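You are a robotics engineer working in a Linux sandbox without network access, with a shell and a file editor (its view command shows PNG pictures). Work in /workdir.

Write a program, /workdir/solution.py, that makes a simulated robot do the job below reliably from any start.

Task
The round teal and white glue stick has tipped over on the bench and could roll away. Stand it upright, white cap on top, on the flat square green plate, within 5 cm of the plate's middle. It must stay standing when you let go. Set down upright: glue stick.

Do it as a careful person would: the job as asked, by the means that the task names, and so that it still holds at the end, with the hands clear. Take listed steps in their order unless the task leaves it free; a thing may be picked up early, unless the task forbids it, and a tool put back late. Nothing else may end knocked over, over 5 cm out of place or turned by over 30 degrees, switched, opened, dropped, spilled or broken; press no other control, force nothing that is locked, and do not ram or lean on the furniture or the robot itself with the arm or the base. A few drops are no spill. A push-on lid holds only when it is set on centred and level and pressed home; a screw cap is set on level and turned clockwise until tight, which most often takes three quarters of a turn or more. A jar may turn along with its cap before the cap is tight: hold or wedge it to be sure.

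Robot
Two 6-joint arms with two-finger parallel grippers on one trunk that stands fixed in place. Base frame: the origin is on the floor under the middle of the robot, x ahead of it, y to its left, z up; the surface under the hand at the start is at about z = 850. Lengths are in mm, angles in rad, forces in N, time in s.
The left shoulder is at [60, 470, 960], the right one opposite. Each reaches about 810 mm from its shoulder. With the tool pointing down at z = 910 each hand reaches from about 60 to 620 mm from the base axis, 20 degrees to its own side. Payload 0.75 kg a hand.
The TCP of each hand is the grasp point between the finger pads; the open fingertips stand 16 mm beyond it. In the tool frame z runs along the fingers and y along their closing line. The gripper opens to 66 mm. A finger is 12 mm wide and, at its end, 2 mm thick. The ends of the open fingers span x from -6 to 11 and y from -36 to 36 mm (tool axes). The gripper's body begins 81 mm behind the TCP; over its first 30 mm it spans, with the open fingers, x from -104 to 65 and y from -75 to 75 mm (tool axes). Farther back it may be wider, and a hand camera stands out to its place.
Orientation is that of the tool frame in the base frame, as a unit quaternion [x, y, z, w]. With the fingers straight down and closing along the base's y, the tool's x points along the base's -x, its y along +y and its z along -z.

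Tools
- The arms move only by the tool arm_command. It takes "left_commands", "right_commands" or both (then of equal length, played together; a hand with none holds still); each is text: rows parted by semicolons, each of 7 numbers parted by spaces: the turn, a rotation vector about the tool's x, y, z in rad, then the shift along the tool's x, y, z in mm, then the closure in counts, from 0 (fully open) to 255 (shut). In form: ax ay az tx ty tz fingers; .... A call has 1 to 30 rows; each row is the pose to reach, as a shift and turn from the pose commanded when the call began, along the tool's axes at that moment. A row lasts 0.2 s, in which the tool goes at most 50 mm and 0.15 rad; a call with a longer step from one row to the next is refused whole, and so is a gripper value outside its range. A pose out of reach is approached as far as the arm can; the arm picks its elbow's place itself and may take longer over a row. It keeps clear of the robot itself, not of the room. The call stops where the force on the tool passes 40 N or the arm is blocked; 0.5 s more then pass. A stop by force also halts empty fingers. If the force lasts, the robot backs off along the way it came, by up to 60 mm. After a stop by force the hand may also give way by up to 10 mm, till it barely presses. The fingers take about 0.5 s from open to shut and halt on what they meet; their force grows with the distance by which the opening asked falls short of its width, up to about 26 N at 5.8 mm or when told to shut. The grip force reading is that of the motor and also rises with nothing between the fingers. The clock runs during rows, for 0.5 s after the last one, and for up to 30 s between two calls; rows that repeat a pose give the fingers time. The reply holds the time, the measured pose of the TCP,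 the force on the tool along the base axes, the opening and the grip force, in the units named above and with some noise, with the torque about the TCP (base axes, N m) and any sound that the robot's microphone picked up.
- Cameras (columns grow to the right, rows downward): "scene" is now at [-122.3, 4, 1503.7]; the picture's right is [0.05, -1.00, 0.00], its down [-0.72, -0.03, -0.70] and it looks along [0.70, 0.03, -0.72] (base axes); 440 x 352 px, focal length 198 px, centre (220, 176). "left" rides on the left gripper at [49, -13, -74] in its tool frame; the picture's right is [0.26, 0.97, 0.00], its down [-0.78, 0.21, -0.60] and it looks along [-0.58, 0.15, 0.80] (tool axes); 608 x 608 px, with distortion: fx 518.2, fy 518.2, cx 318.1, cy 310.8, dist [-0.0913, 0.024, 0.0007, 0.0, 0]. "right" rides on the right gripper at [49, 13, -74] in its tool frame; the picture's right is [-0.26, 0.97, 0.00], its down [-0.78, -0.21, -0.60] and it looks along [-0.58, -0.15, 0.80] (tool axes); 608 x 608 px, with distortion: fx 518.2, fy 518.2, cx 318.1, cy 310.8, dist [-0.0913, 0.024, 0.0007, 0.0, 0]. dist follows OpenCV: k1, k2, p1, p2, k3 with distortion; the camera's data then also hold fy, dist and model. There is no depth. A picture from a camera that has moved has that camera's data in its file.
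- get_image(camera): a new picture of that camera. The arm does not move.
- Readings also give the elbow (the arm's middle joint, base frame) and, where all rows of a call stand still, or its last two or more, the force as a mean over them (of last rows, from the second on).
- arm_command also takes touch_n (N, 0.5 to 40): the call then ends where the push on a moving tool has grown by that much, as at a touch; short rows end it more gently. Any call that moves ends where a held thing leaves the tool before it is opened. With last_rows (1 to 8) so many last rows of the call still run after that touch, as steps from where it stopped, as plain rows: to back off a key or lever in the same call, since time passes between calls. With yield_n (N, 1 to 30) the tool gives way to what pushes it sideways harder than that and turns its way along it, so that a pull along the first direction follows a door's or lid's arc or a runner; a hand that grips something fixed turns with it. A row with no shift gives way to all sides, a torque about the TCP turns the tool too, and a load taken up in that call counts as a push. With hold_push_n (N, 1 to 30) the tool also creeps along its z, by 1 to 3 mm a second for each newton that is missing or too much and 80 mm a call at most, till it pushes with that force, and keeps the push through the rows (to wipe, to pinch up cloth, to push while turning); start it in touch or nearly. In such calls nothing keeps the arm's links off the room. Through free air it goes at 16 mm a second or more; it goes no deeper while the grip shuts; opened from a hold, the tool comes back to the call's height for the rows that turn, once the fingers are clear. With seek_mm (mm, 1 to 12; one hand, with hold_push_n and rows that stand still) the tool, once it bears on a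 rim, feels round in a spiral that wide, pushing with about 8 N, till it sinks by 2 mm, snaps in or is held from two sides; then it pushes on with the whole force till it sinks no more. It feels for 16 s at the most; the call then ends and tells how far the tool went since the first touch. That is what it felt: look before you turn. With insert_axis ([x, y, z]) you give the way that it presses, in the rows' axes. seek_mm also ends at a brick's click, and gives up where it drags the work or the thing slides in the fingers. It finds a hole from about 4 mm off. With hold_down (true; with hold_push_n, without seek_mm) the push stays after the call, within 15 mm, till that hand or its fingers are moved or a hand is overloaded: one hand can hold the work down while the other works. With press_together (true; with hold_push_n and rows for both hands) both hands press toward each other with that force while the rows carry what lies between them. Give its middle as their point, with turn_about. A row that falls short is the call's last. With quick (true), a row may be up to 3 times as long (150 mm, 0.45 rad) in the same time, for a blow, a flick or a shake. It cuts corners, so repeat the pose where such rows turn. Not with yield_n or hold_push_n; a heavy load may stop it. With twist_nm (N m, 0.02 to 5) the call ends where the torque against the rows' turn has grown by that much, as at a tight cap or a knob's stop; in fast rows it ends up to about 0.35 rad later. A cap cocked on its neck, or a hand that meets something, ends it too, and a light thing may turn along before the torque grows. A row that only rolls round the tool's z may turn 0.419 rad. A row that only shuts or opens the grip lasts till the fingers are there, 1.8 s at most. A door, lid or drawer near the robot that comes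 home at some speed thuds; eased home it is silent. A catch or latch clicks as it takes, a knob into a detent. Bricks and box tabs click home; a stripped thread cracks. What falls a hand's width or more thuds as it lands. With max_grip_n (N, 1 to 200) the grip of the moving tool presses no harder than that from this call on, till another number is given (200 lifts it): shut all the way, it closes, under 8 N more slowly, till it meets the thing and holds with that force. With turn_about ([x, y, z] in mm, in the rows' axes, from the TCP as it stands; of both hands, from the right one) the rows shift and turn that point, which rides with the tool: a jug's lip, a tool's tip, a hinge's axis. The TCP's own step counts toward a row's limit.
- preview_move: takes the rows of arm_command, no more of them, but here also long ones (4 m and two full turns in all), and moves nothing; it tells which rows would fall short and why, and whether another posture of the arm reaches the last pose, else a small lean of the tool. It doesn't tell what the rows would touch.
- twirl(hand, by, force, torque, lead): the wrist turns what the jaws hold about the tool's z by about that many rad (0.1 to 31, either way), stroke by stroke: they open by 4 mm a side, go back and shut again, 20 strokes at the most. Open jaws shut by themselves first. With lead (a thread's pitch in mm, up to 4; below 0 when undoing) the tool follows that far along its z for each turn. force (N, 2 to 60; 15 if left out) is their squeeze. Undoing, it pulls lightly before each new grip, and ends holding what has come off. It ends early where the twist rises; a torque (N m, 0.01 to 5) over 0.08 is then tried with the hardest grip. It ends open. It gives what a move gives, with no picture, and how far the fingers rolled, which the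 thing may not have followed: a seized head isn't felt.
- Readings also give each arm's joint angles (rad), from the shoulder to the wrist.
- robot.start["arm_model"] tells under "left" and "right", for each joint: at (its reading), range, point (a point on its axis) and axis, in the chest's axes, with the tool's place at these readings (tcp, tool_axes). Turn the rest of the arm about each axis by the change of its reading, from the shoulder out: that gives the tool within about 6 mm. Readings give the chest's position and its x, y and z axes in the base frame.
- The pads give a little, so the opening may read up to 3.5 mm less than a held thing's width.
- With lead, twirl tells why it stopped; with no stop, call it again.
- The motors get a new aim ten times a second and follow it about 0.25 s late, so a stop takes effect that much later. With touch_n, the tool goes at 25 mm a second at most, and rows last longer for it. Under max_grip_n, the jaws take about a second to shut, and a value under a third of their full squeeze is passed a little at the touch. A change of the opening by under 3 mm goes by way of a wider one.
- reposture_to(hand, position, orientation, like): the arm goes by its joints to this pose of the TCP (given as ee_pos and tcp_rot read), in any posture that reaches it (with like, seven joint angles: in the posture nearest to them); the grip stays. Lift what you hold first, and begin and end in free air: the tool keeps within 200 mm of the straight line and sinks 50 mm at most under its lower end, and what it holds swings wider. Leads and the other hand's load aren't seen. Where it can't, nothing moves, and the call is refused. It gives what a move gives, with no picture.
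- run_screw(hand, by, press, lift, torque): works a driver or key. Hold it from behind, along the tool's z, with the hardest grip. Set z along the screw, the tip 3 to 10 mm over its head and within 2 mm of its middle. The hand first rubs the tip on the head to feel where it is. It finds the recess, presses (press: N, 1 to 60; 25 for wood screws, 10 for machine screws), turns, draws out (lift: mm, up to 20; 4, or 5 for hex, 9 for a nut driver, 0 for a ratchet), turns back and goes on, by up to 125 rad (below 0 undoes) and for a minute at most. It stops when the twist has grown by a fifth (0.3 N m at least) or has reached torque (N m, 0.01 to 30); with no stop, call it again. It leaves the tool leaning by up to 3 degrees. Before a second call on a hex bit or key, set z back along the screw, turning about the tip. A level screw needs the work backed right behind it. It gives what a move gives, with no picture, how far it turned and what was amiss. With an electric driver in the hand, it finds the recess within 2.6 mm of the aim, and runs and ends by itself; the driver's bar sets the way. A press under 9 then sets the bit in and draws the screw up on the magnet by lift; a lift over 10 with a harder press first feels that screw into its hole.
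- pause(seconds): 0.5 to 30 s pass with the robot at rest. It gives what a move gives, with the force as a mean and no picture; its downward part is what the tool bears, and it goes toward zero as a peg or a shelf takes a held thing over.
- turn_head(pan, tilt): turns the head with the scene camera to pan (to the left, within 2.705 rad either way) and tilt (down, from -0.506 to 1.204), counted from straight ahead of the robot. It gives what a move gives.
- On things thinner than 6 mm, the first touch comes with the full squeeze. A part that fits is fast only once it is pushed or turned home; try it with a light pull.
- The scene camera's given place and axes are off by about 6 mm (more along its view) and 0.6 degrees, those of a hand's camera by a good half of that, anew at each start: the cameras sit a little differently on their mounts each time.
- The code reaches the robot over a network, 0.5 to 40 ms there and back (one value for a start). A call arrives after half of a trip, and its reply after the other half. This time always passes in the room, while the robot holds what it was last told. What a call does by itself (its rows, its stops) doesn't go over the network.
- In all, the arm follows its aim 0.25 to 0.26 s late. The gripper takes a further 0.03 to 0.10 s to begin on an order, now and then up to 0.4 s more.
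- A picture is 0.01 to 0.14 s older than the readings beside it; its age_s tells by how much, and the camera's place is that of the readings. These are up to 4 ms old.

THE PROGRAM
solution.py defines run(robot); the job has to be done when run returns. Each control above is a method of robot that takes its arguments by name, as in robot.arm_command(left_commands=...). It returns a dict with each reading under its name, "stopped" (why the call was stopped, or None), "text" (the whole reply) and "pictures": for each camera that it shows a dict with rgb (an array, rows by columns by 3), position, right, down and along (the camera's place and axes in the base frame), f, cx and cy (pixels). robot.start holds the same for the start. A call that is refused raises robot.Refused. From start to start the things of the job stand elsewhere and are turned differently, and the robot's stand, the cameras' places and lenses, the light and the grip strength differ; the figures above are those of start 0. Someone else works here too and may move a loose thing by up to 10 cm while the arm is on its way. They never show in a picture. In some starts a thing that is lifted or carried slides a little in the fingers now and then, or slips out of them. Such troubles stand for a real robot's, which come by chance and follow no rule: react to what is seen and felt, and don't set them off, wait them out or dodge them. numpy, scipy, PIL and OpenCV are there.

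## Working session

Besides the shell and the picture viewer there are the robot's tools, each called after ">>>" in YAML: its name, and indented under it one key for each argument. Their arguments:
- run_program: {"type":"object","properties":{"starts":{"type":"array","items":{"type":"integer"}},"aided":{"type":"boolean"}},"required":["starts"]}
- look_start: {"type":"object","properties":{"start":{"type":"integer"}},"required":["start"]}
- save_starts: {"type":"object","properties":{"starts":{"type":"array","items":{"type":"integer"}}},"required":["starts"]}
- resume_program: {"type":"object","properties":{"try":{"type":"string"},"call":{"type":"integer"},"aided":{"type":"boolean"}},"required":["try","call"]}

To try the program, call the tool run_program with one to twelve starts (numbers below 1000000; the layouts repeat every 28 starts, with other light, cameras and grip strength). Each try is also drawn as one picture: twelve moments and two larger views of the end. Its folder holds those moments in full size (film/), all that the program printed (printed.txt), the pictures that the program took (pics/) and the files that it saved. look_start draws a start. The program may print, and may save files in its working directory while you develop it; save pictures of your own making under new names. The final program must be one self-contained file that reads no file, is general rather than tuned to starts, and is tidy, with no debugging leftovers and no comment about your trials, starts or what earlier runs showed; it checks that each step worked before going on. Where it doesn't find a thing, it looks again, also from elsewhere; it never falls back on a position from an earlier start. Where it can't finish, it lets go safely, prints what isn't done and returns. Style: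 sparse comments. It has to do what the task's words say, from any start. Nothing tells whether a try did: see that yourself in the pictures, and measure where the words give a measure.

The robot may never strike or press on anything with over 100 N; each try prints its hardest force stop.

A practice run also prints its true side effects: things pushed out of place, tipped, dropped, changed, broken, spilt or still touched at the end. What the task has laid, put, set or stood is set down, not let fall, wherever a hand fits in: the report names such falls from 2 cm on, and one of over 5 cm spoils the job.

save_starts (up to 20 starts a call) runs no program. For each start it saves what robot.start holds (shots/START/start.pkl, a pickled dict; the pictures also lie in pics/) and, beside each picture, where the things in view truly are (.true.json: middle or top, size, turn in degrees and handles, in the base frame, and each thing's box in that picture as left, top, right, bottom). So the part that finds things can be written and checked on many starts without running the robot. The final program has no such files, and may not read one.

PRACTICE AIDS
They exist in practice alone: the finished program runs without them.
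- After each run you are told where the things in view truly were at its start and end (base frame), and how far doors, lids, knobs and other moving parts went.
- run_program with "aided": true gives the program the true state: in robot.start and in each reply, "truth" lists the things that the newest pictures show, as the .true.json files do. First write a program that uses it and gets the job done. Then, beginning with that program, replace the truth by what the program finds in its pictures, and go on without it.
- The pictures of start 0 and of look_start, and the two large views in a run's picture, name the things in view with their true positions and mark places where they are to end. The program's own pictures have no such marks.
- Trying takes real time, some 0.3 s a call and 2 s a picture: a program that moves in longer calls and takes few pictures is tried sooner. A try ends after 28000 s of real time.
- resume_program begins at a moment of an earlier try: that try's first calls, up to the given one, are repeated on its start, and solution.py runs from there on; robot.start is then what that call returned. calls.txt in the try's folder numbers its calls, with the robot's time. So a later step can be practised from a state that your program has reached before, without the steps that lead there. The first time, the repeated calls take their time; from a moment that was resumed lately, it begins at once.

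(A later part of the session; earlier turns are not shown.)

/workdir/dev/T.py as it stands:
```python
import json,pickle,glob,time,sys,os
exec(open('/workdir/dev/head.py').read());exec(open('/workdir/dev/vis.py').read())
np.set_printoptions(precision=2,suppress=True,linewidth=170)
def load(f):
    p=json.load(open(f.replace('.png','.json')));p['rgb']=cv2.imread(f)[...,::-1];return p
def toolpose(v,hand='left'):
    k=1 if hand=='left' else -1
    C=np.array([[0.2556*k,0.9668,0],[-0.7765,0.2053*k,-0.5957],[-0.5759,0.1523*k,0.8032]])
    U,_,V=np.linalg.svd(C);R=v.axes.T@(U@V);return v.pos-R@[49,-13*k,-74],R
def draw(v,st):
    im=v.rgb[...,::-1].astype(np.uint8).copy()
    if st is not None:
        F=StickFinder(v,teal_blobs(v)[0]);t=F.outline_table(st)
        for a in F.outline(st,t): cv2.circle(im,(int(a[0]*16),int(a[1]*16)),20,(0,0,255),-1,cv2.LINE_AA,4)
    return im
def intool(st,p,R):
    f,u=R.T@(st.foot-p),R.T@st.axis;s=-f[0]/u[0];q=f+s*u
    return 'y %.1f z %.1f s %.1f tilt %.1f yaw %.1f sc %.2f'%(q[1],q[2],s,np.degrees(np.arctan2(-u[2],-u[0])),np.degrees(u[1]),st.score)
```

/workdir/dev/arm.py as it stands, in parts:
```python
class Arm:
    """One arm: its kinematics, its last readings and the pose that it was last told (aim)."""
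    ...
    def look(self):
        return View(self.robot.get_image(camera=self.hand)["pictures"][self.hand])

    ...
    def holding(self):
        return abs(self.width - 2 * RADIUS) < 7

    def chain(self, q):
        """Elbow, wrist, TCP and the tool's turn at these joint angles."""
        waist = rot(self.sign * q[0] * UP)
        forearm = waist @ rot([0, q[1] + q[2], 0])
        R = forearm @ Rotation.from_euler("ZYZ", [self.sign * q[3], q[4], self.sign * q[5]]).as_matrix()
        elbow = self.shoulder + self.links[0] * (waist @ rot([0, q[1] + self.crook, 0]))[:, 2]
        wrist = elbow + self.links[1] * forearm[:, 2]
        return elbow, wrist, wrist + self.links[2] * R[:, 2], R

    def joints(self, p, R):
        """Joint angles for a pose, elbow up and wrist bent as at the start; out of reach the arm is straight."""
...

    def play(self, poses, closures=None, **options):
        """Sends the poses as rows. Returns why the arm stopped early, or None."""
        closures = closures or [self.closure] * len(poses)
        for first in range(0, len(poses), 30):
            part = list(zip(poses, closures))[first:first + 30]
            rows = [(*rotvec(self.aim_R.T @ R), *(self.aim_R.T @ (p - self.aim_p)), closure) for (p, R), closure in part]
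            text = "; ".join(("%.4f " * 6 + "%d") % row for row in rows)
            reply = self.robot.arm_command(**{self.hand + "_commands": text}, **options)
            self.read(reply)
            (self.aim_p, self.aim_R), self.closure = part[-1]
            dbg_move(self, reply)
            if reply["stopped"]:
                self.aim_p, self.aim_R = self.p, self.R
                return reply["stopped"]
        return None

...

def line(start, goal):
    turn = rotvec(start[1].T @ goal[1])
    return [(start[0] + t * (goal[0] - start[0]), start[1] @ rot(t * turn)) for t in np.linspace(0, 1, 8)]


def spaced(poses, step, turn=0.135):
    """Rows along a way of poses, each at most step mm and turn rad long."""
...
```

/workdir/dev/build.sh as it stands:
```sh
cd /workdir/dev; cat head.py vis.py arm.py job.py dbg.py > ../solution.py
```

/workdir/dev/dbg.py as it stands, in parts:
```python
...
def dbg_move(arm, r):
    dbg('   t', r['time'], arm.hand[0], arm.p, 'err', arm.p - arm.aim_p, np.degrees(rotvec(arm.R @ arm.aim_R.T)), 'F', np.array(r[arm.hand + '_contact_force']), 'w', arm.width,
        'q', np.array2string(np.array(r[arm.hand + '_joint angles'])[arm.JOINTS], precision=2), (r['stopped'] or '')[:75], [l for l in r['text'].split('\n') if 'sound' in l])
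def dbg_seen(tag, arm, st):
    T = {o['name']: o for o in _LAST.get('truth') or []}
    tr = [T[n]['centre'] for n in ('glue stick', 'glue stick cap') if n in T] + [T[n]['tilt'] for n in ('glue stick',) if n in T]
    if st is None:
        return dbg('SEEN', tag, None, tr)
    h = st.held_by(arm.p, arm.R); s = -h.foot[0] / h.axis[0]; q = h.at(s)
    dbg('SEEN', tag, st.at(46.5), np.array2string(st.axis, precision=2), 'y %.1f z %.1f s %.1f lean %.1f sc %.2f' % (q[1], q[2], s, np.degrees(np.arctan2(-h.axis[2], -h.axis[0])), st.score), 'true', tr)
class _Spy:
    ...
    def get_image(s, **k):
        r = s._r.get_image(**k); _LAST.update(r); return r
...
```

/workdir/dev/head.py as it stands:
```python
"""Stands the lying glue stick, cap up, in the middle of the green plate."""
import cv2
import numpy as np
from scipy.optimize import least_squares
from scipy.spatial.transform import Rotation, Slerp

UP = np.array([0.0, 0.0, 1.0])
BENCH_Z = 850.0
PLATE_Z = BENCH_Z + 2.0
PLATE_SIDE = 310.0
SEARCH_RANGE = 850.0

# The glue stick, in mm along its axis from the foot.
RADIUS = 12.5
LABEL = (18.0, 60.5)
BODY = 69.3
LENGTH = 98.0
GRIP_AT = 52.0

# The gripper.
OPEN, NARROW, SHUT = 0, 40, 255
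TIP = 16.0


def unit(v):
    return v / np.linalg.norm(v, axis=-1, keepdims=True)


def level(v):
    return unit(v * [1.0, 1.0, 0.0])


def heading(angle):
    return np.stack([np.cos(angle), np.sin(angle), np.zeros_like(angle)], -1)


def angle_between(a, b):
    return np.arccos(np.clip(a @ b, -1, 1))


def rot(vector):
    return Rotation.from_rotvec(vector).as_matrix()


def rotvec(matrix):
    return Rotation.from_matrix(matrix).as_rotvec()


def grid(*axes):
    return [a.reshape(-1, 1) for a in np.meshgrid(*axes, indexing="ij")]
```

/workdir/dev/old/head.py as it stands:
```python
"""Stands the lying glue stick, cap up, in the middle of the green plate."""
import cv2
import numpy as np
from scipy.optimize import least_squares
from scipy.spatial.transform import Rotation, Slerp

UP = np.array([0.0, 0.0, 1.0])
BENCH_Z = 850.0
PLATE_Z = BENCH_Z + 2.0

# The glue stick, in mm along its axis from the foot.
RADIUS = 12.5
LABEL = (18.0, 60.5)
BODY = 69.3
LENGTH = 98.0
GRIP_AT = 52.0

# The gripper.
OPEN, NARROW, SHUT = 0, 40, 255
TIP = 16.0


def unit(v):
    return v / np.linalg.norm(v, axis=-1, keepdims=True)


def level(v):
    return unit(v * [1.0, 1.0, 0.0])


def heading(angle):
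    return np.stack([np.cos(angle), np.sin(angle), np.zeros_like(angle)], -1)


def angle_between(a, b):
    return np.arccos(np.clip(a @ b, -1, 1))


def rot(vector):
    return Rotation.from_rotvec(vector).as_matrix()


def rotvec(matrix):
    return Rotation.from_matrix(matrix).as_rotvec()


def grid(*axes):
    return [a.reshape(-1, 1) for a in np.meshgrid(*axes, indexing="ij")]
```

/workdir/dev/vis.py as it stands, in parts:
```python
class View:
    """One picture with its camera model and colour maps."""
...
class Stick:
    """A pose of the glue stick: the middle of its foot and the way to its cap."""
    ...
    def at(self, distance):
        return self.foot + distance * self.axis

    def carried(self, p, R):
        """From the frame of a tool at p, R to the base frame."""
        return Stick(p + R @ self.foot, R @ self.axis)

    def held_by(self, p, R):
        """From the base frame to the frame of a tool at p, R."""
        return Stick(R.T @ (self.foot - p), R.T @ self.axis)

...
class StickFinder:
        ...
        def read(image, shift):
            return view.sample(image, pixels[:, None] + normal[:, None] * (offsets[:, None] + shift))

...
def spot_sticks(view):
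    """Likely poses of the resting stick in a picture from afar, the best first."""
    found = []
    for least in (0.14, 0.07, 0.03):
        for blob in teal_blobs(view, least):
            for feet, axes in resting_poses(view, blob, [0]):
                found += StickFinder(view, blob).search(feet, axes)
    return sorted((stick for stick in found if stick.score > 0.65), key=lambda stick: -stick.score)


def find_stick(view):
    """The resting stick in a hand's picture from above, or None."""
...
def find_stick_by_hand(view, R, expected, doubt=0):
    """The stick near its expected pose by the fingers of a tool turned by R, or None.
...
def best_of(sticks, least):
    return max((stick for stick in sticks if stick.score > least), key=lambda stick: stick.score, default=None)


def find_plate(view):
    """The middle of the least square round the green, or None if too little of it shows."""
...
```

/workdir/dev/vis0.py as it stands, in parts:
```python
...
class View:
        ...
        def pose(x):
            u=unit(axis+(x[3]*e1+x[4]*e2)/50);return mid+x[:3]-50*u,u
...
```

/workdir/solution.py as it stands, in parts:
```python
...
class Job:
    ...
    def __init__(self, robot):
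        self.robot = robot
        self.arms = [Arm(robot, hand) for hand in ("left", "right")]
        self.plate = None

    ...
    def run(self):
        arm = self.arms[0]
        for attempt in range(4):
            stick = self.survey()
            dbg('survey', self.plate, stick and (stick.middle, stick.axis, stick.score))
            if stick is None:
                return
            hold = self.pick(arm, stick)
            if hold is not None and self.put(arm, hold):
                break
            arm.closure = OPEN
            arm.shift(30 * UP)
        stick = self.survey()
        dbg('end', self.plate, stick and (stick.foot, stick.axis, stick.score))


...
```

```bash
cd /workdir/dev; python3 - <<'E'
s=open('head.py').read()
s=s.replace('''OPEN, NARROW, SHUT = 0, 40, 255
TIP = 16.0
''','''OPEN, NARROW, SHUT = 0, 55, 255
TIP = 16.0
BODY_CORNERS = np.array([[x, y, -81.0] for x in (-104, 65) for y in (-75, 75)])


class Setback(Exception):
    """A step did not work."""
''')
s=s.replace("BODY = 69.3","CAP_AT = 69.3")
s=s.replace('''def angle_between(a, b):
    return np.arccos(np.clip(a @ b, -1, 1))
''','''def apart(a, b):
    """The level distance between two points."""
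    return np.linalg.norm((a - b)[:2])
''')
open('head.py','w').write(s)
s=open('vis.py').read()
import re
s=re.sub(r'\bBODY\b','CAP_AT',s)
s=s.replace("if stick.score > 0.65), key","if stick.score > 0.58), key")
open('vis.py','w').write(s)
s=open('arm.py').read()
a=s.index('    def play(');b=s.index('def line(')
s=s[:a]+'''    def strain(self, *poses):
        """The cost of these poses; infinite if one is out of reach or puts the gripper's body on the bench."""
        slack = min(self.slack(p, R) for p, R in poses)
        if slack < 0.05 or min(p[2] - underhang(R) for p, R in poses) < PLATE_Z + 12:
            return np.inf
        return 6 * max(0, 0.25 - slack)

    def play(self, poses, closures=None):
        """Sends the poses as rows."""
        rows = list(zip(poses, closures or [self.closure] * len(poses)))
        for first in range(0, len(rows), 30):
            part = rows[first:first + 30]
            steps = [(*rotvec(self.aim_R.T @ R), *(self.aim_R.T @ (p - self.aim_p)), closure) for (p, R), closure in part]
            text = "; ".join(("%.4f " * 6 + "%d") % step for step in steps)
            reply = self.robot.arm_command(**{self.hand + "_commands": text})
            self.read(reply)
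            (self.aim_p, self.aim_R), self.closure = part[-1]
            dbg_move(self, reply)
            if reply["stopped"]:
                self.aim_p, self.aim_R = self.p, self.R
                raise Setback(f"the {self.hand} arm was stopped ({reply['stopped']})")

    def straight(self, p, R, step=15.0):
        self.play(spaced(line((self.aim_p, self.aim_R), (p, R)), step))

    def shift(self, way, step=15.0):
        self.straight(self.aim_p + way, self.aim_R, step)

    def settle_on(self, p, R):
        """Goes straight to a pose, making up for how far the soft arm now rests from its aim."""
        self.straight(p + self.aim_p - self.p, self.aim_R @ self.R.T @ R, 8.0)

    def touch_down(self, lowest):
        """Sinks in small steps till the tool stalls on something, then eases off.

        The joints' friction swamps a light touch in the force reading, so the stall is what counts.
        """
        step, states = 2.5, [(self.p[2], self.push)]
        while self.p[2] > lowest:
            self.shift(-step * UP)
            states.append((self.p[2], self.push))
            for back in range(2, min(len(states), 6)):
                height, push = states[-1 - back]
                lost = back * step - (height - self.p[2])
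                if lost > 0.65 * back * step and (self.push - push > 6 or lost > 9):
                    dbg('TOUCH', back, round(lost, 1), ' '.join('%.1f/%.1f' % (z - self.p[2], f) for z, f in states))
                    self.shift(lost * UP)
                    return
        raise Setback("no surface was felt")

    def grip(self, *closures):
        self.play([(self.aim_p, self.aim_R)] * len(closures), closures)

    def travel(self, p, R, floor=CLUTTER_Z):
        """Rises till the hand is over the height floor, crosses there by the joints and comes down on the pose."""
        def raised(p, R):
            return np.array([p[0], p[1], max(p[2], floor + max(underhang(R), 25))]), R

        start = self.aim_p, self.aim_R
        first, last = self.joints(*raised(*start)), self.joints(*raised(p, R))
        crossing = [raised(*self.chain(q)) for q in np.linspace(first, last, 40)[1:-1]]
        self.play(spaced(line(start, raised(*start)) + crossing + line(raised(p, R), (p, R)), 35.0))

    def park(self):
        home = self.shoulder + [270, 0, 140]
        if np.linalg.norm(self.aim_p - home) > 30:
            self.travel(home, np.diag([-1.0, 1.0, -1.0]), CLUTTER_Z + 40)


def underhang(R):
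    """How far the gripper's body reaches below the TCP."""
    return -np.min(BODY_CORNERS @ R[2])


'''+s[b:]
s=s.replace('''"""Elbow, wrist, TCP and the tool's turn at these joint angles."""''','''"""The tool's pose at these joint angles."""''').replace("return elbow, wrist, wrist + self.links[2] * R[:, 2], R","return wrist + self.links[2] * R[:, 2], R")
s=s.replace("return abs(self.width - 2 * RADIUS) < 7","return self.closure == SHUT and abs(self.width - 2 * RADIUS) < 7")
open('arm.py','w').write(s)
s=open('head.py').read()
s=s.replace("PLATE_SIDE = 310.0\n","PLATE_SIDE = 310.0\nCLUTTER_Z = BENCH_Z + 135.0\n")
open('head.py','w').write(s)
E
cat > job.py <<'E'


def frame_of(axis, ahead):
    ahead = unit(ahead - (ahead @ axis) * axis)
    return np.column_stack([axis, ahead, np.cross(axis, ahead)])


def hold_for(lean, side, lying):
    """The stick in the tool's frame, its cap toward this side of the tool's x and the hand leaning toward the cap."""
    sin, cos = np.sin(np.radians(lean)), np.cos(np.radians(lean))
    axis = np.array([side * cos, 0, -sin])
    depth = TIP + (max(11 * side * sin, -6 * side * sin) - RADIUS) / cos if lying else 0.0
    return Stick(depth * UP - GRIP_AT * axis, axis)


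def hold_measures(hold):
    """Where the stick's axis passes the fingers: mm from its foot, mm to the side and mm beyond the TCP."""
    along = -hold.foot[0] / hold.axis[0]
    return along, *hold.at(along)[1:]


def tool_pose(hold, stick, ahead, above=0.0):
    """The tool's pose that brings the held stick to a pose or above it, the fingers reaching across it toward ahead."""
    R = frame_of(stick.axis, ahead) @ frame_of(hold.axis, UP).T
    return stick.at(GRIP_AT) - R @ hold.at(GRIP_AT) + above * UP, R


def cheapest(options):
    """What follows the cost in the option of least cost."""
    best = min(options, key=lambda option: option[0], default=[np.inf])
    if best[0] == np.inf:
        raise Setback("it is out of reach")
    return best[1:]


def reaches(arm, hold, stick):
    """Costs and directions of the fingers with which the arm can have the stick at rest in this pose."""
    out = level(stick.foot - arm.shoulder)
    if stick.standing:
        ways = [(abs(swing + 0.15 * arm.sign), rot(swing * UP) @ out) for swing in np.radians(np.arange(-70, 71, 10))]
    else:
        ways = [(0.0, -UP)]
    for cost, ahead in ways:
        cost += arm.strain(tool_pose(hold, stick, ahead), tool_pose(hold, stick, ahead, 90))
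        if cost < np.inf:
            yield cost, ahead


def viewpoints(arm, spot, way, height):
    """Costs and poses from which the hand's camera looks down on a spot, best with the hand leaning toward way."""
    sight = hold_for(25, -1, True).axis
    out = level(spot - arm.shoulder)
    for slant in (0.0, 0.3, 0.6, 0.9):
        ray = np.sin(slant) * out - np.cos(slant) * UP
        for turn in np.radians(np.arange(-180, 180, 20)):
            R = frame_of(ray, rot(turn * UP) @ way) @ frame_of(np.cross([0, 1, 0], sight), sight).T
            p = spot - ray * height / np.cos(slant)
            yield 3 * slant + 0.3 * abs(turn) + arm.strain((p, R)), arm, p, R


class Job:
    ATTEMPTS = 8
    NEAR_ENOUGH = 40.0
    HEAD_POSES = [(0.0, 0.85), (0.4, 0.95), (-0.4, 0.95)]
    SWEEP = [np.array([x, y, BENCH_Z]) for y in (0, 220, -220, 440, -440) for x in (350, 550)]
    # Cost, lean and side. The last three can't stand the stick up, but can lay it down another way round.
    GRIPS = [(0, 25, -1), (1, 33, -1), (2, 19, -1), (0, 0, -1), (0, 0, 1), (0, -25, 1)]

    def __init__(self, robot):
        self.robot = robot
        self.arms = [Arm(robot, hand) for hand in ("left", "right")]
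        self.arm = self.arms[0]
        self.plate = None
        self.head_error = np.zeros(3)
        self.hold = None
        self.origin = None
        self.left_standing = False

    def use(self, arm):
        if arm is not self.arm:
            self.arm.park()
        self.arm = arm

    def scene(self):
        return View(self.robot.get_image(camera="scene")["pictures"]["scene"])

    def look_down_on(self, spot, way=np.array([1.0, 0.0, 0.0]), height=175.0):
        arm, p, R = cheapest(option for arm in self.arms for option in viewpoints(arm, spot, way, height))
        self.use(arm)
        arm.travel(p, R)
        return arm.look()

    def survey(self):
        """Finds the plate, with the arms out of the way, and returns guesses at the stick."""
        for arm in self.arms:
            arm.park()
        self.plate, guesses = None, []
        for pan, tilt in self.HEAD_POSES:
            self.robot.turn_head(pan=pan, tilt=tilt)
            view = self.scene()
            self.plate = find_plate(view) if self.plate is None else self.plate
            guesses = guesses or spot_sticks(view)
            if self.plate is not None and guesses:
                break
        for spot in self.SWEEP[:6]:
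            if self.plate is not None:
                return guesses
            self.plate = find_plate(self.look_down_on(spot, height=330.0))
        raise Setback("the green plate is not in sight")

    def locate(self, guesses):
        """Checks the best guesses with a hand's camera, then searches the bench with it."""
        spots = []
        for guess in guesses:
            if len(spots) < 3 and all(apart(guess.middle, spot) > 80 for spot, *_ in spots):
                spots.append((guess.foot,) if guess.standing else (guess.middle, guess.axis))
        for spot in spots + [(spot,) for spot in self.SWEEP]:
            try:
                stick = find_stick(self.look_down_on(*spot))
            except OutOfReach:
                continue
            dbg_seen('top', self.arm, stick)
            if stick is not None:
                return stick
        raise Setback("the glue stick is not in sight")

    def places(self, arm, hold):
        """Costs, poses and finger directions for the held stick on the plate: upright, or else lying ready for that."""
        middle = self.plate + self.head_error
        out = level(middle - arm.shoulder)
        for short in (0, 8, 16, 24, 60, 90, 120):
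            stick = Stick(middle - short * out, UP)
            for cost, ahead in reaches(arm, hold, stick):
                yield cost + short / 20 + 3 * (short > 24), stick, ahead
        upright_grip = hold_for(*self.GRIPS[0][1:], True)
        for short in (0, 50, 100):
            for axis in heading(np.radians(np.arange(0, 360, 30))):
                stick = Stick(middle - short * out + RADIUS * UP - axis * LENGTH / 2, axis)
                for cost, ahead in reaches(arm, hold, stick):
                    for again, _ in (way for other in self.arms for way in reaches(other, upright_grip, stick)):
                        yield 15 + cost + 2 * again + short / 100, stick, ahead

    def grasps(self, stick):
        """Costs, arms, holds and finger directions that take the stick so that it can go on the plate."""
        rest = Stick(stick.foot * [1, 1, 0] + PLATE_Z * UP, UP) if stick.standing else stick
        for arm in self.arms:
            for cost, lean, side in self.GRIPS:
                hold = hold_for(lean, side, not stick.standing)
                ways = list(reaches(arm, hold, rest))
                if ways:
                    onward = min((place[0] for place in self.places(arm, hold)), default=np.inf)
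                    yield from ((cost + strain + onward, arm, hold, ahead) for strain, ahead in ways)

    def see_by_hand(self, expected, doubt):
        stick = find_stick_by_hand(self.arm.look(), self.arm.R, expected, doubt)
        dbg_seen('by%d' % doubt, self.arm, stick)
        if stick is None:
            raise Setback("the glue stick is not before the fingers")
        return stick

    def reach_down(self, hold, stick):
        """Brings the open fingers round the lying stick, their tips on the bench."""
        arm, floor = self.arm, CLUTTER_Z
        for _ in range(4):
            p, R = tool_pose(hold, stick, -UP, 65)
            if np.linalg.norm(p - arm.p) < 18 and np.linalg.norm(rotvec(R @ arm.R.T)) < 0.12:
                break
            arm.travel(p, R, floor if apart(p, arm.p) > 60 else BENCH_Z + 40)
            stick = find_stick(arm.look())
            dbg_seen('hover', arm, stick)
            if stick is None or stick.standing:
                raise Setback("the glue stick is not under the hand")
        else:
            raise Setback("the hand did not come to rest over the glue stick")
        arm.closure = NARROW
        arm.settle_on(*tool_pose(hold, stick, -UP, 32))
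        stick = self.see_by_hand(stick, 12)
        arm.settle_on(*tool_pose(hold, stick, -UP, 16))
        arm.touch_down(BENCH_Z - 5)
        arm.shift(UP)
        return stick

    def reach_across(self, hold, stick, ahead):
        """Brings the open fingers round the standing stick from the side."""
        arm = self.arm
        stick = Stick(stick.foot * [1, 1, 0] + PLATE_Z * UP, UP)
        p, R = tool_pose(hold, stick, ahead)
        arm.travel(p - 100 * R[:, 2], R)
        for gap, doubt in ((65, 45), (35, 15), (0, 15)):
            stick = self.see_by_hand(stick, doubt)
            p, R = tool_pose(hold, stick, ahead)
            arm.settle_on(p - gap * R[:, 2], R)
        return stick

    def pick(self, stick):
        arm, hold, ahead = cheapest(self.grasps(stick))
        dbg('GRASP', arm.hand, hold.axis, ahead)
        self.use(arm)
        stick = self.reach_across(hold, stick, ahead) if stick.standing else self.reach_down(hold, stick)
        stick = self.see_by_hand(stick, 12)
        along, aside, beyond = hold_measures(stick.held_by(arm.p, arm.R))
        if abs(along - GRIP_AT) > 14 or abs(aside) > 16 or beyond > 24:
            raise Setback("the glue stick is not between the fingers")
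        self.hold, self.origin = stick.held_by(arm.p, arm.R), (stick, ahead)
        self.left_standing = False
        arm.grip(100, 125, 150, 175, SHUT)
        arm.shift(50 * UP)
        self.check_hold()
        if not stick.standing and hold_measures(self.hold)[2] > beyond + 8:
            raise Setback("the glue stick slid toward the fingertips")
        return stick

    def check_hold(self):
        arm = self.arm
        if not arm.holding:
            raise Setback("the glue stick is not in the fingers")
        stick = find_stick_by_hand(arm.look(), arm.R, self.hold.carried(arm.p, arm.R))
        dbg_seen('held', arm, stick)
        if stick is not None:
            self.hold = stick.held_by(arm.p, arm.R)

    def carry(self):
        """Takes the stick over its place on the plate, which may be moved meanwhile, and returns that place."""
        for _ in range(3):
            place = cheapest(self.places(self.arm, self.hold))
            dbg('PLACE', place[0].foot, place[0].axis, place[1], 'plate', self.plate, self.head_error)
            self.arm.travel(*tool_pose(self.hold, *place, 60))
            self.check_hold()
            plate = find_plate(self.scene())
            moved = plate is not None and apart(plate, self.plate) > 12
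            if moved:
                self.plate = plate
            elif self.arm.strain(tool_pose(self.hold, *place)) < np.inf:
                return place
        raise Setback("no place on the plate suits the hold")

    def set_down(self, place, ahead):
        arm = self.arm
        arm.settle_on(*tool_pose(self.hold, place, ahead, 42))
        self.check_hold()
        arm.settle_on(*tool_pose(self.hold, place, ahead, 24))
        height = tool_pose(self.hold, place, ahead)[0][2]
        arm.touch_down(height - 30)
        dbg('foot', self.hold.carried(arm.p, arm.R).foot, 'target', place.foot)
        if not arm.holding or arm.p[2] > height + 23:
            raise Setback("the glue stick did not get down to the surface")

    def release(self):
        self.arm.grip(170, 160, 150, 140, 120, 90, 50, OPEN)
        self.arm.shift(-65 * self.arm.R[:, 2], 10.0)

    def let_go(self):
        """After a setback: puts a held stick back where it was, or else down where it is, and draws the hand clear."""
        arm = self.arm
        if arm.holding:
            try:
                low = apart(self.origin[0].middle, arm.p) < 40
                arm.travel(*tool_pose(self.hold, *self.origin, 55), BENCH_Z if low else CLUTTER_Z + 20)
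                self.set_down(*self.origin)
            except self.troubles:
                with suppress(*self.troubles):
                    arm.touch_down(BENCH_Z - 5)
        with suppress(*self.troubles):
            arm.grip(*(closure for closure in (165, 150, 135, 100, 50) if closure < arm.closure), OPEN)
            arm.shift(-50 * arm.R[:, 2], 10.0)

    def attempt(self):
        """Looks at the bench and moves the stick once. True if there was nothing left to do."""
        guesses = self.survey()
        dbg('survey', self.plate, [(g.middle, g.axis, round(g.score, 2)) for g in guesses[:2]])
        on_plate = [guess for guess in guesses if apart(guess.foot, self.plate) < PLATE_SIDE / 2]
        upright = best_of([guess for guess in on_plate if guess.standing], on_plate[0].score - 0.06 if on_plate else 0)
        centred = upright is not None and apart(upright.foot, self.plate) < self.NEAR_ENOUGH
        if upright: dbg('upright', upright.foot - self.plate, upright.score)
        if centred and self.left_standing:
            return True
        stick = self.locate(guesses)
        if centred and stick.standing:
            self.left_standing = True
            return False
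        self.head_error = np.zeros(3)
        stick = self.pick(stick)
        for guess in guesses:
            if guess.standing == stick.standing and apart(guess.middle, stick.middle) < 45:
                trust = 1.0 if apart(guess.middle, self.plate) < PLATE_SIDE / 2 else 0.5
                self.head_error = trust * (stick.middle - guess.middle) * [1, 1, 0]
                break
        place, ahead = self.carry()
        self.set_down(place, ahead)
        stick = self.hold.carried(self.arm.p, self.arm.R)
        self.release()
        self.left_standing = place.standing and self.see_by_hand(stick, 15).standing
        return False

    def run(self):
        for _ in range(self.ATTEMPTS):
            try:
                if self.attempt():
                    print("Done: the glue stick stands in the middle of the green plate.")
                    return
            except self.troubles as trouble:
                print("Setback:", trouble)
                dbg('SETBACK', trouble)
                self.let_go()
        for arm in self.arms:
            with suppress(*self.troubles):
                arm.park()
        print("Not done: the glue stick was not seen standing in the middle of the green plate.")


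def run(robot):
    Job(robot).run()
E
python3 - <<'E'
s=open('job.py').read()
s=s.replace('raise Setback("it is out of reach")','raise OutOfReach("the place is out of reach")').replace("        self.robot = robot\n        self.arms","        self.robot = robot\n        self.troubles = (Setback, robot.Refused)\n        self.arms")
s=s.replace("arm, floor = self.arm, CLUTTER_Z","arm = self.arm").replace("floor if apart(p, arm.p) > 60","CLUTTER_Z if apart(p, arm.p) > 60")
open('job.py','w').write(s)
s=open('head.py').read()
s=s.replace('''    """A step did not work."""
''','''    """A step did not work."""


class OutOfReach(Setback):
    pass
''').replace("import cv2\n","from contextlib import suppress\n\nimport cv2\n")
open('head.py','w').write(s)
E
cat > t7.py <<'E'
from T import *
exec(open('arm.py').read());exec(open('job.py').read())
dbg=dbg_move=dbg_seen=lambda *a:None
class Fake:
    Refused=KeyError
    def __init__(s,i): s.start=pickle.load(open(f'../shots/{i}/start.pkl','rb'))
def things(i): return {o['name']:np.array(o['centre']) for o in json.load(open(f'../shots/{i}/pics/000_scene.true.json'))['things']}
def poses_of(arm,f):
    out=[];arm.play=lambda poses,c=None:(out.extend(poses),setattr(arm,'aim_p',poses[-1][0]),setattr(arm,'aim_R',poses[-1][1]));f();return out
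if __name__=='__main__':
  for i in range(0,28,2):
    J=Job(Fake(i));T=things(i);J.plate=T['smooth build plate']+[0,0,1];ax=heading(np.radians(123.));st=Stick(T['glue stick']-46.5*ax,ax)
    t=time.time();a,p,R=cheapest(o for arm in J.arms for o in viewpoints(arm,st.middle,ax,175));t1=time.time()-t
    arm,hold,ahead=cheapest(J.grasps(st));t2=time.time()-t
    pl=cheapest(J.places(arm,hold));arm.aim_p,arm.aim_R=tool_pose(hold,st,ahead,50)
    ps=poses_of(arm,lambda:arm.travel(*tool_pose(hold,*pl,60)))
    print(i,a.hand,(p-st.middle).round(),R[:,2],'|',arm.hand,hold.axis,'short',round(apart(pl[0].foot,J.plate)),len(ps),'zmax',round(max(p[2] for p,R in ps)),'minslack %.2f'%min(arm.slack(*x) for x in ps),'%.1f %.1f'%(t1,t2))
  print(arm.links,[round(p[2]) for p,R in ps],[round(hold.carried(p,R).foot[2]) for p,R in ps])
E
python3 t7.py
```

```text
0 left [  0.   0. 175.] [ 0.23 -0.35 -0.91] | left [-0.91  0.   -0.42] short 0 26 zmax 1013 minslack 0.35 0.0 0.2
2 left [  0.   0. 175.] [ 0.23 -0.35 -0.91] | left [-0.91  0.   -0.42] short 16 27 zmax 1017 minslack 0.17 0.0 0.2
4 left [  0.   0. 175.] [ 0.23 -0.35 -0.91] | left [-0.91  0.   -0.42] short 0 26 zmax 1015 minslack 0.34 0.0 0.2
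6 left [  0.   0. 175.] [ 0.23 -0.35 -0.91] | left [-0.91  0.   -0.42] short 0 27 zmax 1015 minslack 0.35 0.0 0.2
8 left [  0.   0. 175.] [ 0.23 -0.35 -0.91] | left [-0.91  0.   -0.42] short 0 27 zmax 1016 minslack 0.24 0.0 0.2
10 left [  0.   0. 175.] [ 0.23 -0.35 -0.91] | left [-0.91  0.   -0.42] short 0 26 zmax 1015 minslack 0.38 0.1 0.4
12 left [  0.   0. 175.] [ 0.23 -0.35 -0.91] | left [-0.91  0.   -0.42] short 0 27 zmax 1015 minslack 0.34 0.0 0.2
14 left [  0.   0. 175.] [ 0.23 -0.35 -0.91] | left [-0.91  0.   -0.42] short 0 26 zmax 1015 minslack 0.35 0.0 0.2
16 left [  0.   0. 175.] [ 0.23 -0.35 -0.91] | left [-0.91  0.   -0.42] short 0 27 zmax 1016 minslack 0.35 0.0 0.2
18 left [  0.   0. 175.] [ 0.23 -0.35 -0.91] | left [-0.91  0.   -0.42] short 0 26 zmax 1015 minslack 0.30 0.0 0.2
20 left [  0.   0. 175.] [ 0.23 -0.35 -0.91] | left [-0.91  0.   -0.42] short 0 26 zmax 1014 minslack 0.38 0.0 0.2
22 left [  0.   0. 175.] [ 0.23 -0.35 -0.91] | left [-0.91  0.   -0.42] short 0 26 zmax 1014 minslack 0.33 0.0 0.3
24 left [  0.   0. 175.] [ 0.23 -0.35 -0.91] | left [-0.91  0.   -0.42] short 0 26 zmax 1015 minslack 0.34 0.0 0.2
26 left [  0.   0. 175.] [ 0.23 -0.35 -0.91] | left [-0.91  0.   -0.42] short 0 27 zmax 1014 minslack 0.38 0.0 0.2
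[305.86 299.98 199.73] [951, 985, 1010, 1010, 1010, 1010, 1010, 1010, 1010, 1010, 1010, 1010, 1010, 1010, 1010, 1010, 1010, 1010, 1010, 1010, 1012, 1014, 1014, 1013, 1011, 1000, 966] [947, 981, 1005, 1004, 1003, 1001, 999, 997, 994, 991, 989, 985, 982, 979, 976, 973, 970, 967, 964, 963, 962, 962, 961, 959, 957, 946, 912]
```

```bash
cd /workdir/dev; cat > t8.py <<'E'
from t7 import *
def clear(arm,p,R,fun):
    q=arm.joints(p,R);w=p-arm.links[2]*R[:,2];el=arm.shoulder+arm.links[0]*(rot(arm.sign*q[0]*UP)@rot([0,q[1]+arm.crook,0]))[:,2]
    F=np.array([[fun[0],fun[1],z] for z in np.linspace(920,975,6)])
    seg=np.vstack([np.linspace(el,w,40),np.linspace(w,p-81*R[:,2],15)])
    d1=np.linalg.norm(seg[:,None]-F[None],axis=2).min()
    L=(F-p)@R;lo=np.array([-104,-75,-125]);hi=np.array([65,75,-81]);d2=np.linalg.norm(np.maximum(0,np.maximum(lo-L,L-hi)),axis=1).min()
    return d1,d2
for i in range(28):
    J=Job(Fake(i));T=things(i)
    J.plate=T['smooth build plate']+[0,0,1];ax=heading(np.radians(123.));st=Stick(T['glue stick']-46.5*ax,ax);fun=T['funnel']
    arm,hold,ahead=cheapest(J.grasps(st));pl=cheapest(J.places(arm,hold));arm.aim_p,arm.aim_R=tool_pose(hold,st,ahead,0)
    ps=poses_of(arm,lambda:arm.travel(*tool_pose(hold,*pl,0)));c1=np.min([clear(arm,p-10*UP,R,fun) for p,R in ps],0)
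    p,R=ps[-1];c2=clear(arm,p-65*R[:,2]-24*UP,R,fun)
    print(i,c1.round(),np.round(c2),'short',round(apart(pl[0].foot,J.plate)),'swing %.0f'%np.degrees(np.cross(level(J.plate-arm.shoulder),pl[1])[2]),end=' | ' if i%2==0 else '\n')
J=Job(Fake(0));J.plate=np.array([430.,-150,852])
for y in (420,300,150,0,-150,-300):
    line=f'{y:5d} '
    for x in (260,350,440,530,620):
        for h in range(0,360,30):
            ax=heading(np.radians(float(h)));st=Stick(np.array([x,y,862.5])-49*ax,ax)
            try:
                arm,hold,ahead=cheapest(J.grasps(st));pl=cheapest(J.places(arm,hold));c=arm.hand[0]
                line+=c.upper() if not pl[0].standing else c
            except Setback: line+='.'
        line+='  '
    print(line)
E
time python3 t8.py
```

```text
0 [171.  93.] [192. 180.] short 0 swing 20 | 1 [162.  93.] [172. 141.] short 0 swing 20
2 [122.  93.] [140. 140.] short 16 swing 10 | 3 [171.  93.] [197. 158.] short 0 swing 20
4 [132.  76.] [149. 100.] short 0 swing 20 | 5 [96. 93.] [118. 155.] short 24 swing 10
6 [136.  58.] [202. 161.] short 0 swing 20 | 7 [165.  83.] [183. 134.] short 0 swing 20
8 [128.  93.] [148. 173.] short 0 swing 10 | 9 [125.  83.] [141. 104.] short 0 swing 20
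10 [111.  78.] [133.  95.] short 0 swing 20 | 11 [169.  93.] [184. 179.] short 0 swing 20
12 [152.  93.] [169. 146.] short 0 swing 20 | 13 [144.  74.] [161. 107.] short 0 swing 20
14 [136.  93.] [154. 148.] short 0 swing 20 | 15 [155.  78.] [169. 124.] short 0 swing 20
16 [133.  76.] [151. 111.] short 0 swing 20 | 17 [133.  66.] [156.  91.] short 0 swing 20
18 [122.  90.] [147. 119.] short 0 swing 20 | 19 [133.  80.] [147. 115.] short 16 swing 10
20 [167.  89.] [208. 163.] short 0 swing 20 | 21 [157.  88.] [173. 139.] short 0 swing 20
22 [160.  93.] [171. 150.] short 0 swing 20 | 23 [144.  92.] [164. 133.] short 0 swing 20
24 [156.  74.] [173. 116.] short 0 swing 20 | 25 [168.  89.] [190. 143.] short 0 swing 20
26 [171.  93.] [202. 181.] short 0 swing 20 | 27 [167.  88.] [221. 169.] short 0 swing 20
  420 llllllllllll  llllllllllll  llllllllllll  llllllllllll  .LLllllllLLL  
  300 llllllllllll  lllllLllllll  llllllllllll  llllllllllll  LL.llllllLLL  
  150 llllLlllllll  llllllllllll  llllllllllll  LLllllllLLL.  ....l.l.....  
    0 llllrlllrrrr  RlllRlllRrrr  RRlllllrrrrL  ....ll.rr...  ............  
 -150 rrrrrrrrRrrr  rrrrrrrrrrrr  rrrrrrrrrrrr  R.RRRrrrrrrR  ......r.r...  
 -300 rrrrrrrrrrrr  rrrrrrrRrrrr  rrrrrrrrrrrr  rrrrrrrrrrrr  RRRRrrrrrrRR  
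real	1m21.309s
user	1m20.840s
sys	0m0.072s
```

```bash
cd /workdir/dev; python3 - <<'E'
s=open('job.py').read()
s=s.replace("        ways = [(0.0, -UP)]\n","        ways = [(80 * abs(roll), rot(roll * stick.axis) @ -UP) for roll in (0.0, -0.25, 0.25)]\n")
s=s.replace("def reach_down(self, hold, stick):","def reach_down(self, hold, stick, ahead):")
s=s.replace("tool_pose(hold, stick, -UP,","tool_pose(hold, stick, ahead,")
s=s.replace("stick = self.reach_across(hold, stick, ahead) if stick.standing else self.reach_down(hold, stick)","stick = (self.reach_across if stick.standing else self.reach_down)(hold, stick, ahead)")
s=s.replace("(0, -25, 1)]","(0, -25, 1), (1, -33, 1)]").replace("The last three","The last four")
s=s.replace('''                    for again, _ in (way for other in self.arms for way in reaches(other, upright_grip, stick)):
                        yield 15 + cost + 2 * again + short / 100, stick, ahead''','''                    for again, _ in (way for other in self.arms for way in reaches(other, upright_grip, stick)):
                        yield 15 + cost + 2 * again + short / 100, stick, ahead''')
open('job.py','w').write(s)
E
sh build.sh; sed -i 's/^for i in range(28):/for i in range(0):/; s/for x in (260,350,440,530,620)/for x in (480,540,600,660)/; s/for y in (420,300,150,0,-150,-300)/for y in (150,0,-150)/' t8.py; time python3 t8.py
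```

```text
  150 LllllllllLLL  LLlllllllLLL  LL.ll.ll.LL.  ............  
    0 RRRllllrrrLL  .RR.ll.rr.LL  ............  ............  
 -150 RRRRrrrrrrrr  RRRRrrrrrrrR  R.RR.rr.rr.R  ............  
real	0m43.273s
user	0m43.330s
sys	0m0.052s
```

>>> run_program:
  starts: [26,27,25]
  aided: true

```text
start 26: the program ran to its end; ended at 65 s after 59 calls; force stops 0; side effects: none; picture: runs/009_start26/film.png
truly, at the start (base frame, mm): glue stick middle [474.0, 270.0, 863.0], turned 33.0 degrees; smooth build plate middle [375.0, -182.0, 851.0], turned 5.0 degrees; resin gear middle [595.0, 520.0, 867.0], turned -90.0 degrees; funnel middle [327.0, 188.0, 912.0], turned -89.0 degrees; blow gun trigger middle [701.0, 684.0, 862.0], turned to -0.0 degrees (shut 0.0, open 12.0); blow gun middle [720.0, 705.0, 863.0], turned -90.0 degrees
truly, at the end (base frame, mm): glue stick middle [366.0, -194.0, 898.0], turned -58.0 degrees; smooth build plate middle [375.0, -182.0, 851.0], turned 5.0 degrees; glue stick cap middle [366.0, -194.0, 935.0], turned -58.0 degrees; funnel middle [327.0, 188.0, 912.0], turned -89.0 degrees; resin gear middle [595.0, 520.0, 867.0], turned -90.0 degrees; resin bracket middle [595.0, 340.0, 870.0], turned -114.0 degrees; steel drip tray middle [635.0, 430.0, 860.0], turned -90.0 degrees; microfibre cloth middle [652.0, -482.0, 853.0], its own corners [[532.0, -359.0, 853.0], [527.0, -593.0, 854.0], [764.0, -600.0, 853.0], [769.0, -366.0, 853.0]], 100% lying open; resin knob middle [675.0, 430.0, 871.0], turned -78.0 degrees; worn build platform middle [620.0, -730.0, 895.0], turned -90.0 degrees
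truly, parts that move: blow gun trigger turns from 0 (shut) to 12 (open) degrees: -0 at the start, -0 to -0 on the way, -0 at the end; top drawer unit drawer slides from 0 (shut) to 375 (open) mm: 0 at the start, 0 to 0 on the way, 0 at the end; second drawer unit drawer slides from 0 (shut) to 375 (open) mm: 0 at the start, 0 to 0 on the way, 0 at the end
Done: the glue stick stands in the middle of the green plate.

start 27: the program ran to its end; ended at 59 s after 53 calls; force stops 0; side effects: none; picture: runs/009_start27/film.png
truly, at the start (base frame, mm): glue stick middle [524.0, 320.0, 863.0], turned 33.0 degrees; smooth build plate middle [435.0, -101.0, 851.0], turned 102.0 degrees; funnel middle [377.0, 238.0, 912.0], turned -89.0 degrees
truly, at the end (base frame, mm): glue stick middle [413.0, -117.0, 898.0], turned -50.0 degrees; smooth build plate middle [435.0, -101.0, 851.0], turned 102.0 degrees; funnel middle [377.0, 238.0, 912.0], turned -89.0 degrees; glue stick cap middle [413.0, -117.0, 935.0], turned -50.0 degrees; resin bracket middle [645.0, 390.0, 870.0], turned -114.0 degrees; resin gear middle [645.0, 570.0, 867.0], turned -90.0 degrees; steel drip tray middle [685.0, 480.0, 860.0], turned -90.0 degrees; microfibre cloth middle [702.0, -432.0, 853.0], its own corners [[582.0, -309.0, 853.0], [577.0, -543.0, 854.0], [814.0, -550.0, 853.0], [819.0, -316.0, 853.0]], 100% lying open
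truly, parts that move: top drawer unit drawer slides from 0 (shut) to 375 (open) mm: 0 at the start, 0 to 0 on the way, 0 at the end; second drawer unit drawer slides from 0 (shut) to 375 (open) mm: 0 at the start, 0 to 0 on the way, 0 at the end
Done: the glue stick stands in the middle of the green plate.

start 25: the program ran to its end; ended at 55 s after 47 calls; force stops 0; side effects: none; picture: runs/009_start25/film.png
truly, at the start (base frame, mm): glue stick middle [524.0, 270.0, 863.0], turned 33.0 degrees; smooth build plate middle [459.0, -131.0, 851.0], turned -72.0 degrees; funnel middle [377.0, 188.0, 912.0], turned -89.0 degrees
truly, at the end (base frame, mm): glue stick middle [468.0, -109.0, 898.0], turned -51.0 degrees; smooth build plate middle [459.0, -131.0, 851.0], turned -72.0 degrees; funnel middle [377.0, 188.0, 912.0], turned -89.0 degrees; resin gear middle [645.0, 520.0, 867.0], turned -90.0 degrees; resin bracket middle [645.0, 340.0, 870.0], turned -114.0 degrees; glue stick cap middle [467.0, -109.0, 935.0], turned -51.0 degrees; steel drip tray middle [685.0, 430.0, 860.0], turned -90.0 degrees; microfibre cloth middle [702.0, -482.0, 853.0], its own corners [[582.0, -359.0, 853.0], [577.0, -593.0, 854.0], [814.0, -600.0, 853.0], [819.0, -366.0, 853.0]], 100% lying open
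truly, parts that move: top drawer unit drawer slides from 0 (shut) to 375 (open) mm: 0 at the start, 0 to 0 on the way, 0 at the end; second drawer unit drawer slides from 0 (shut) to 375 (open) mm: 0 at the start, 0 to 0 on the way, 0 at the end
Done: the glue stick stands in the middle of the green plate.
```

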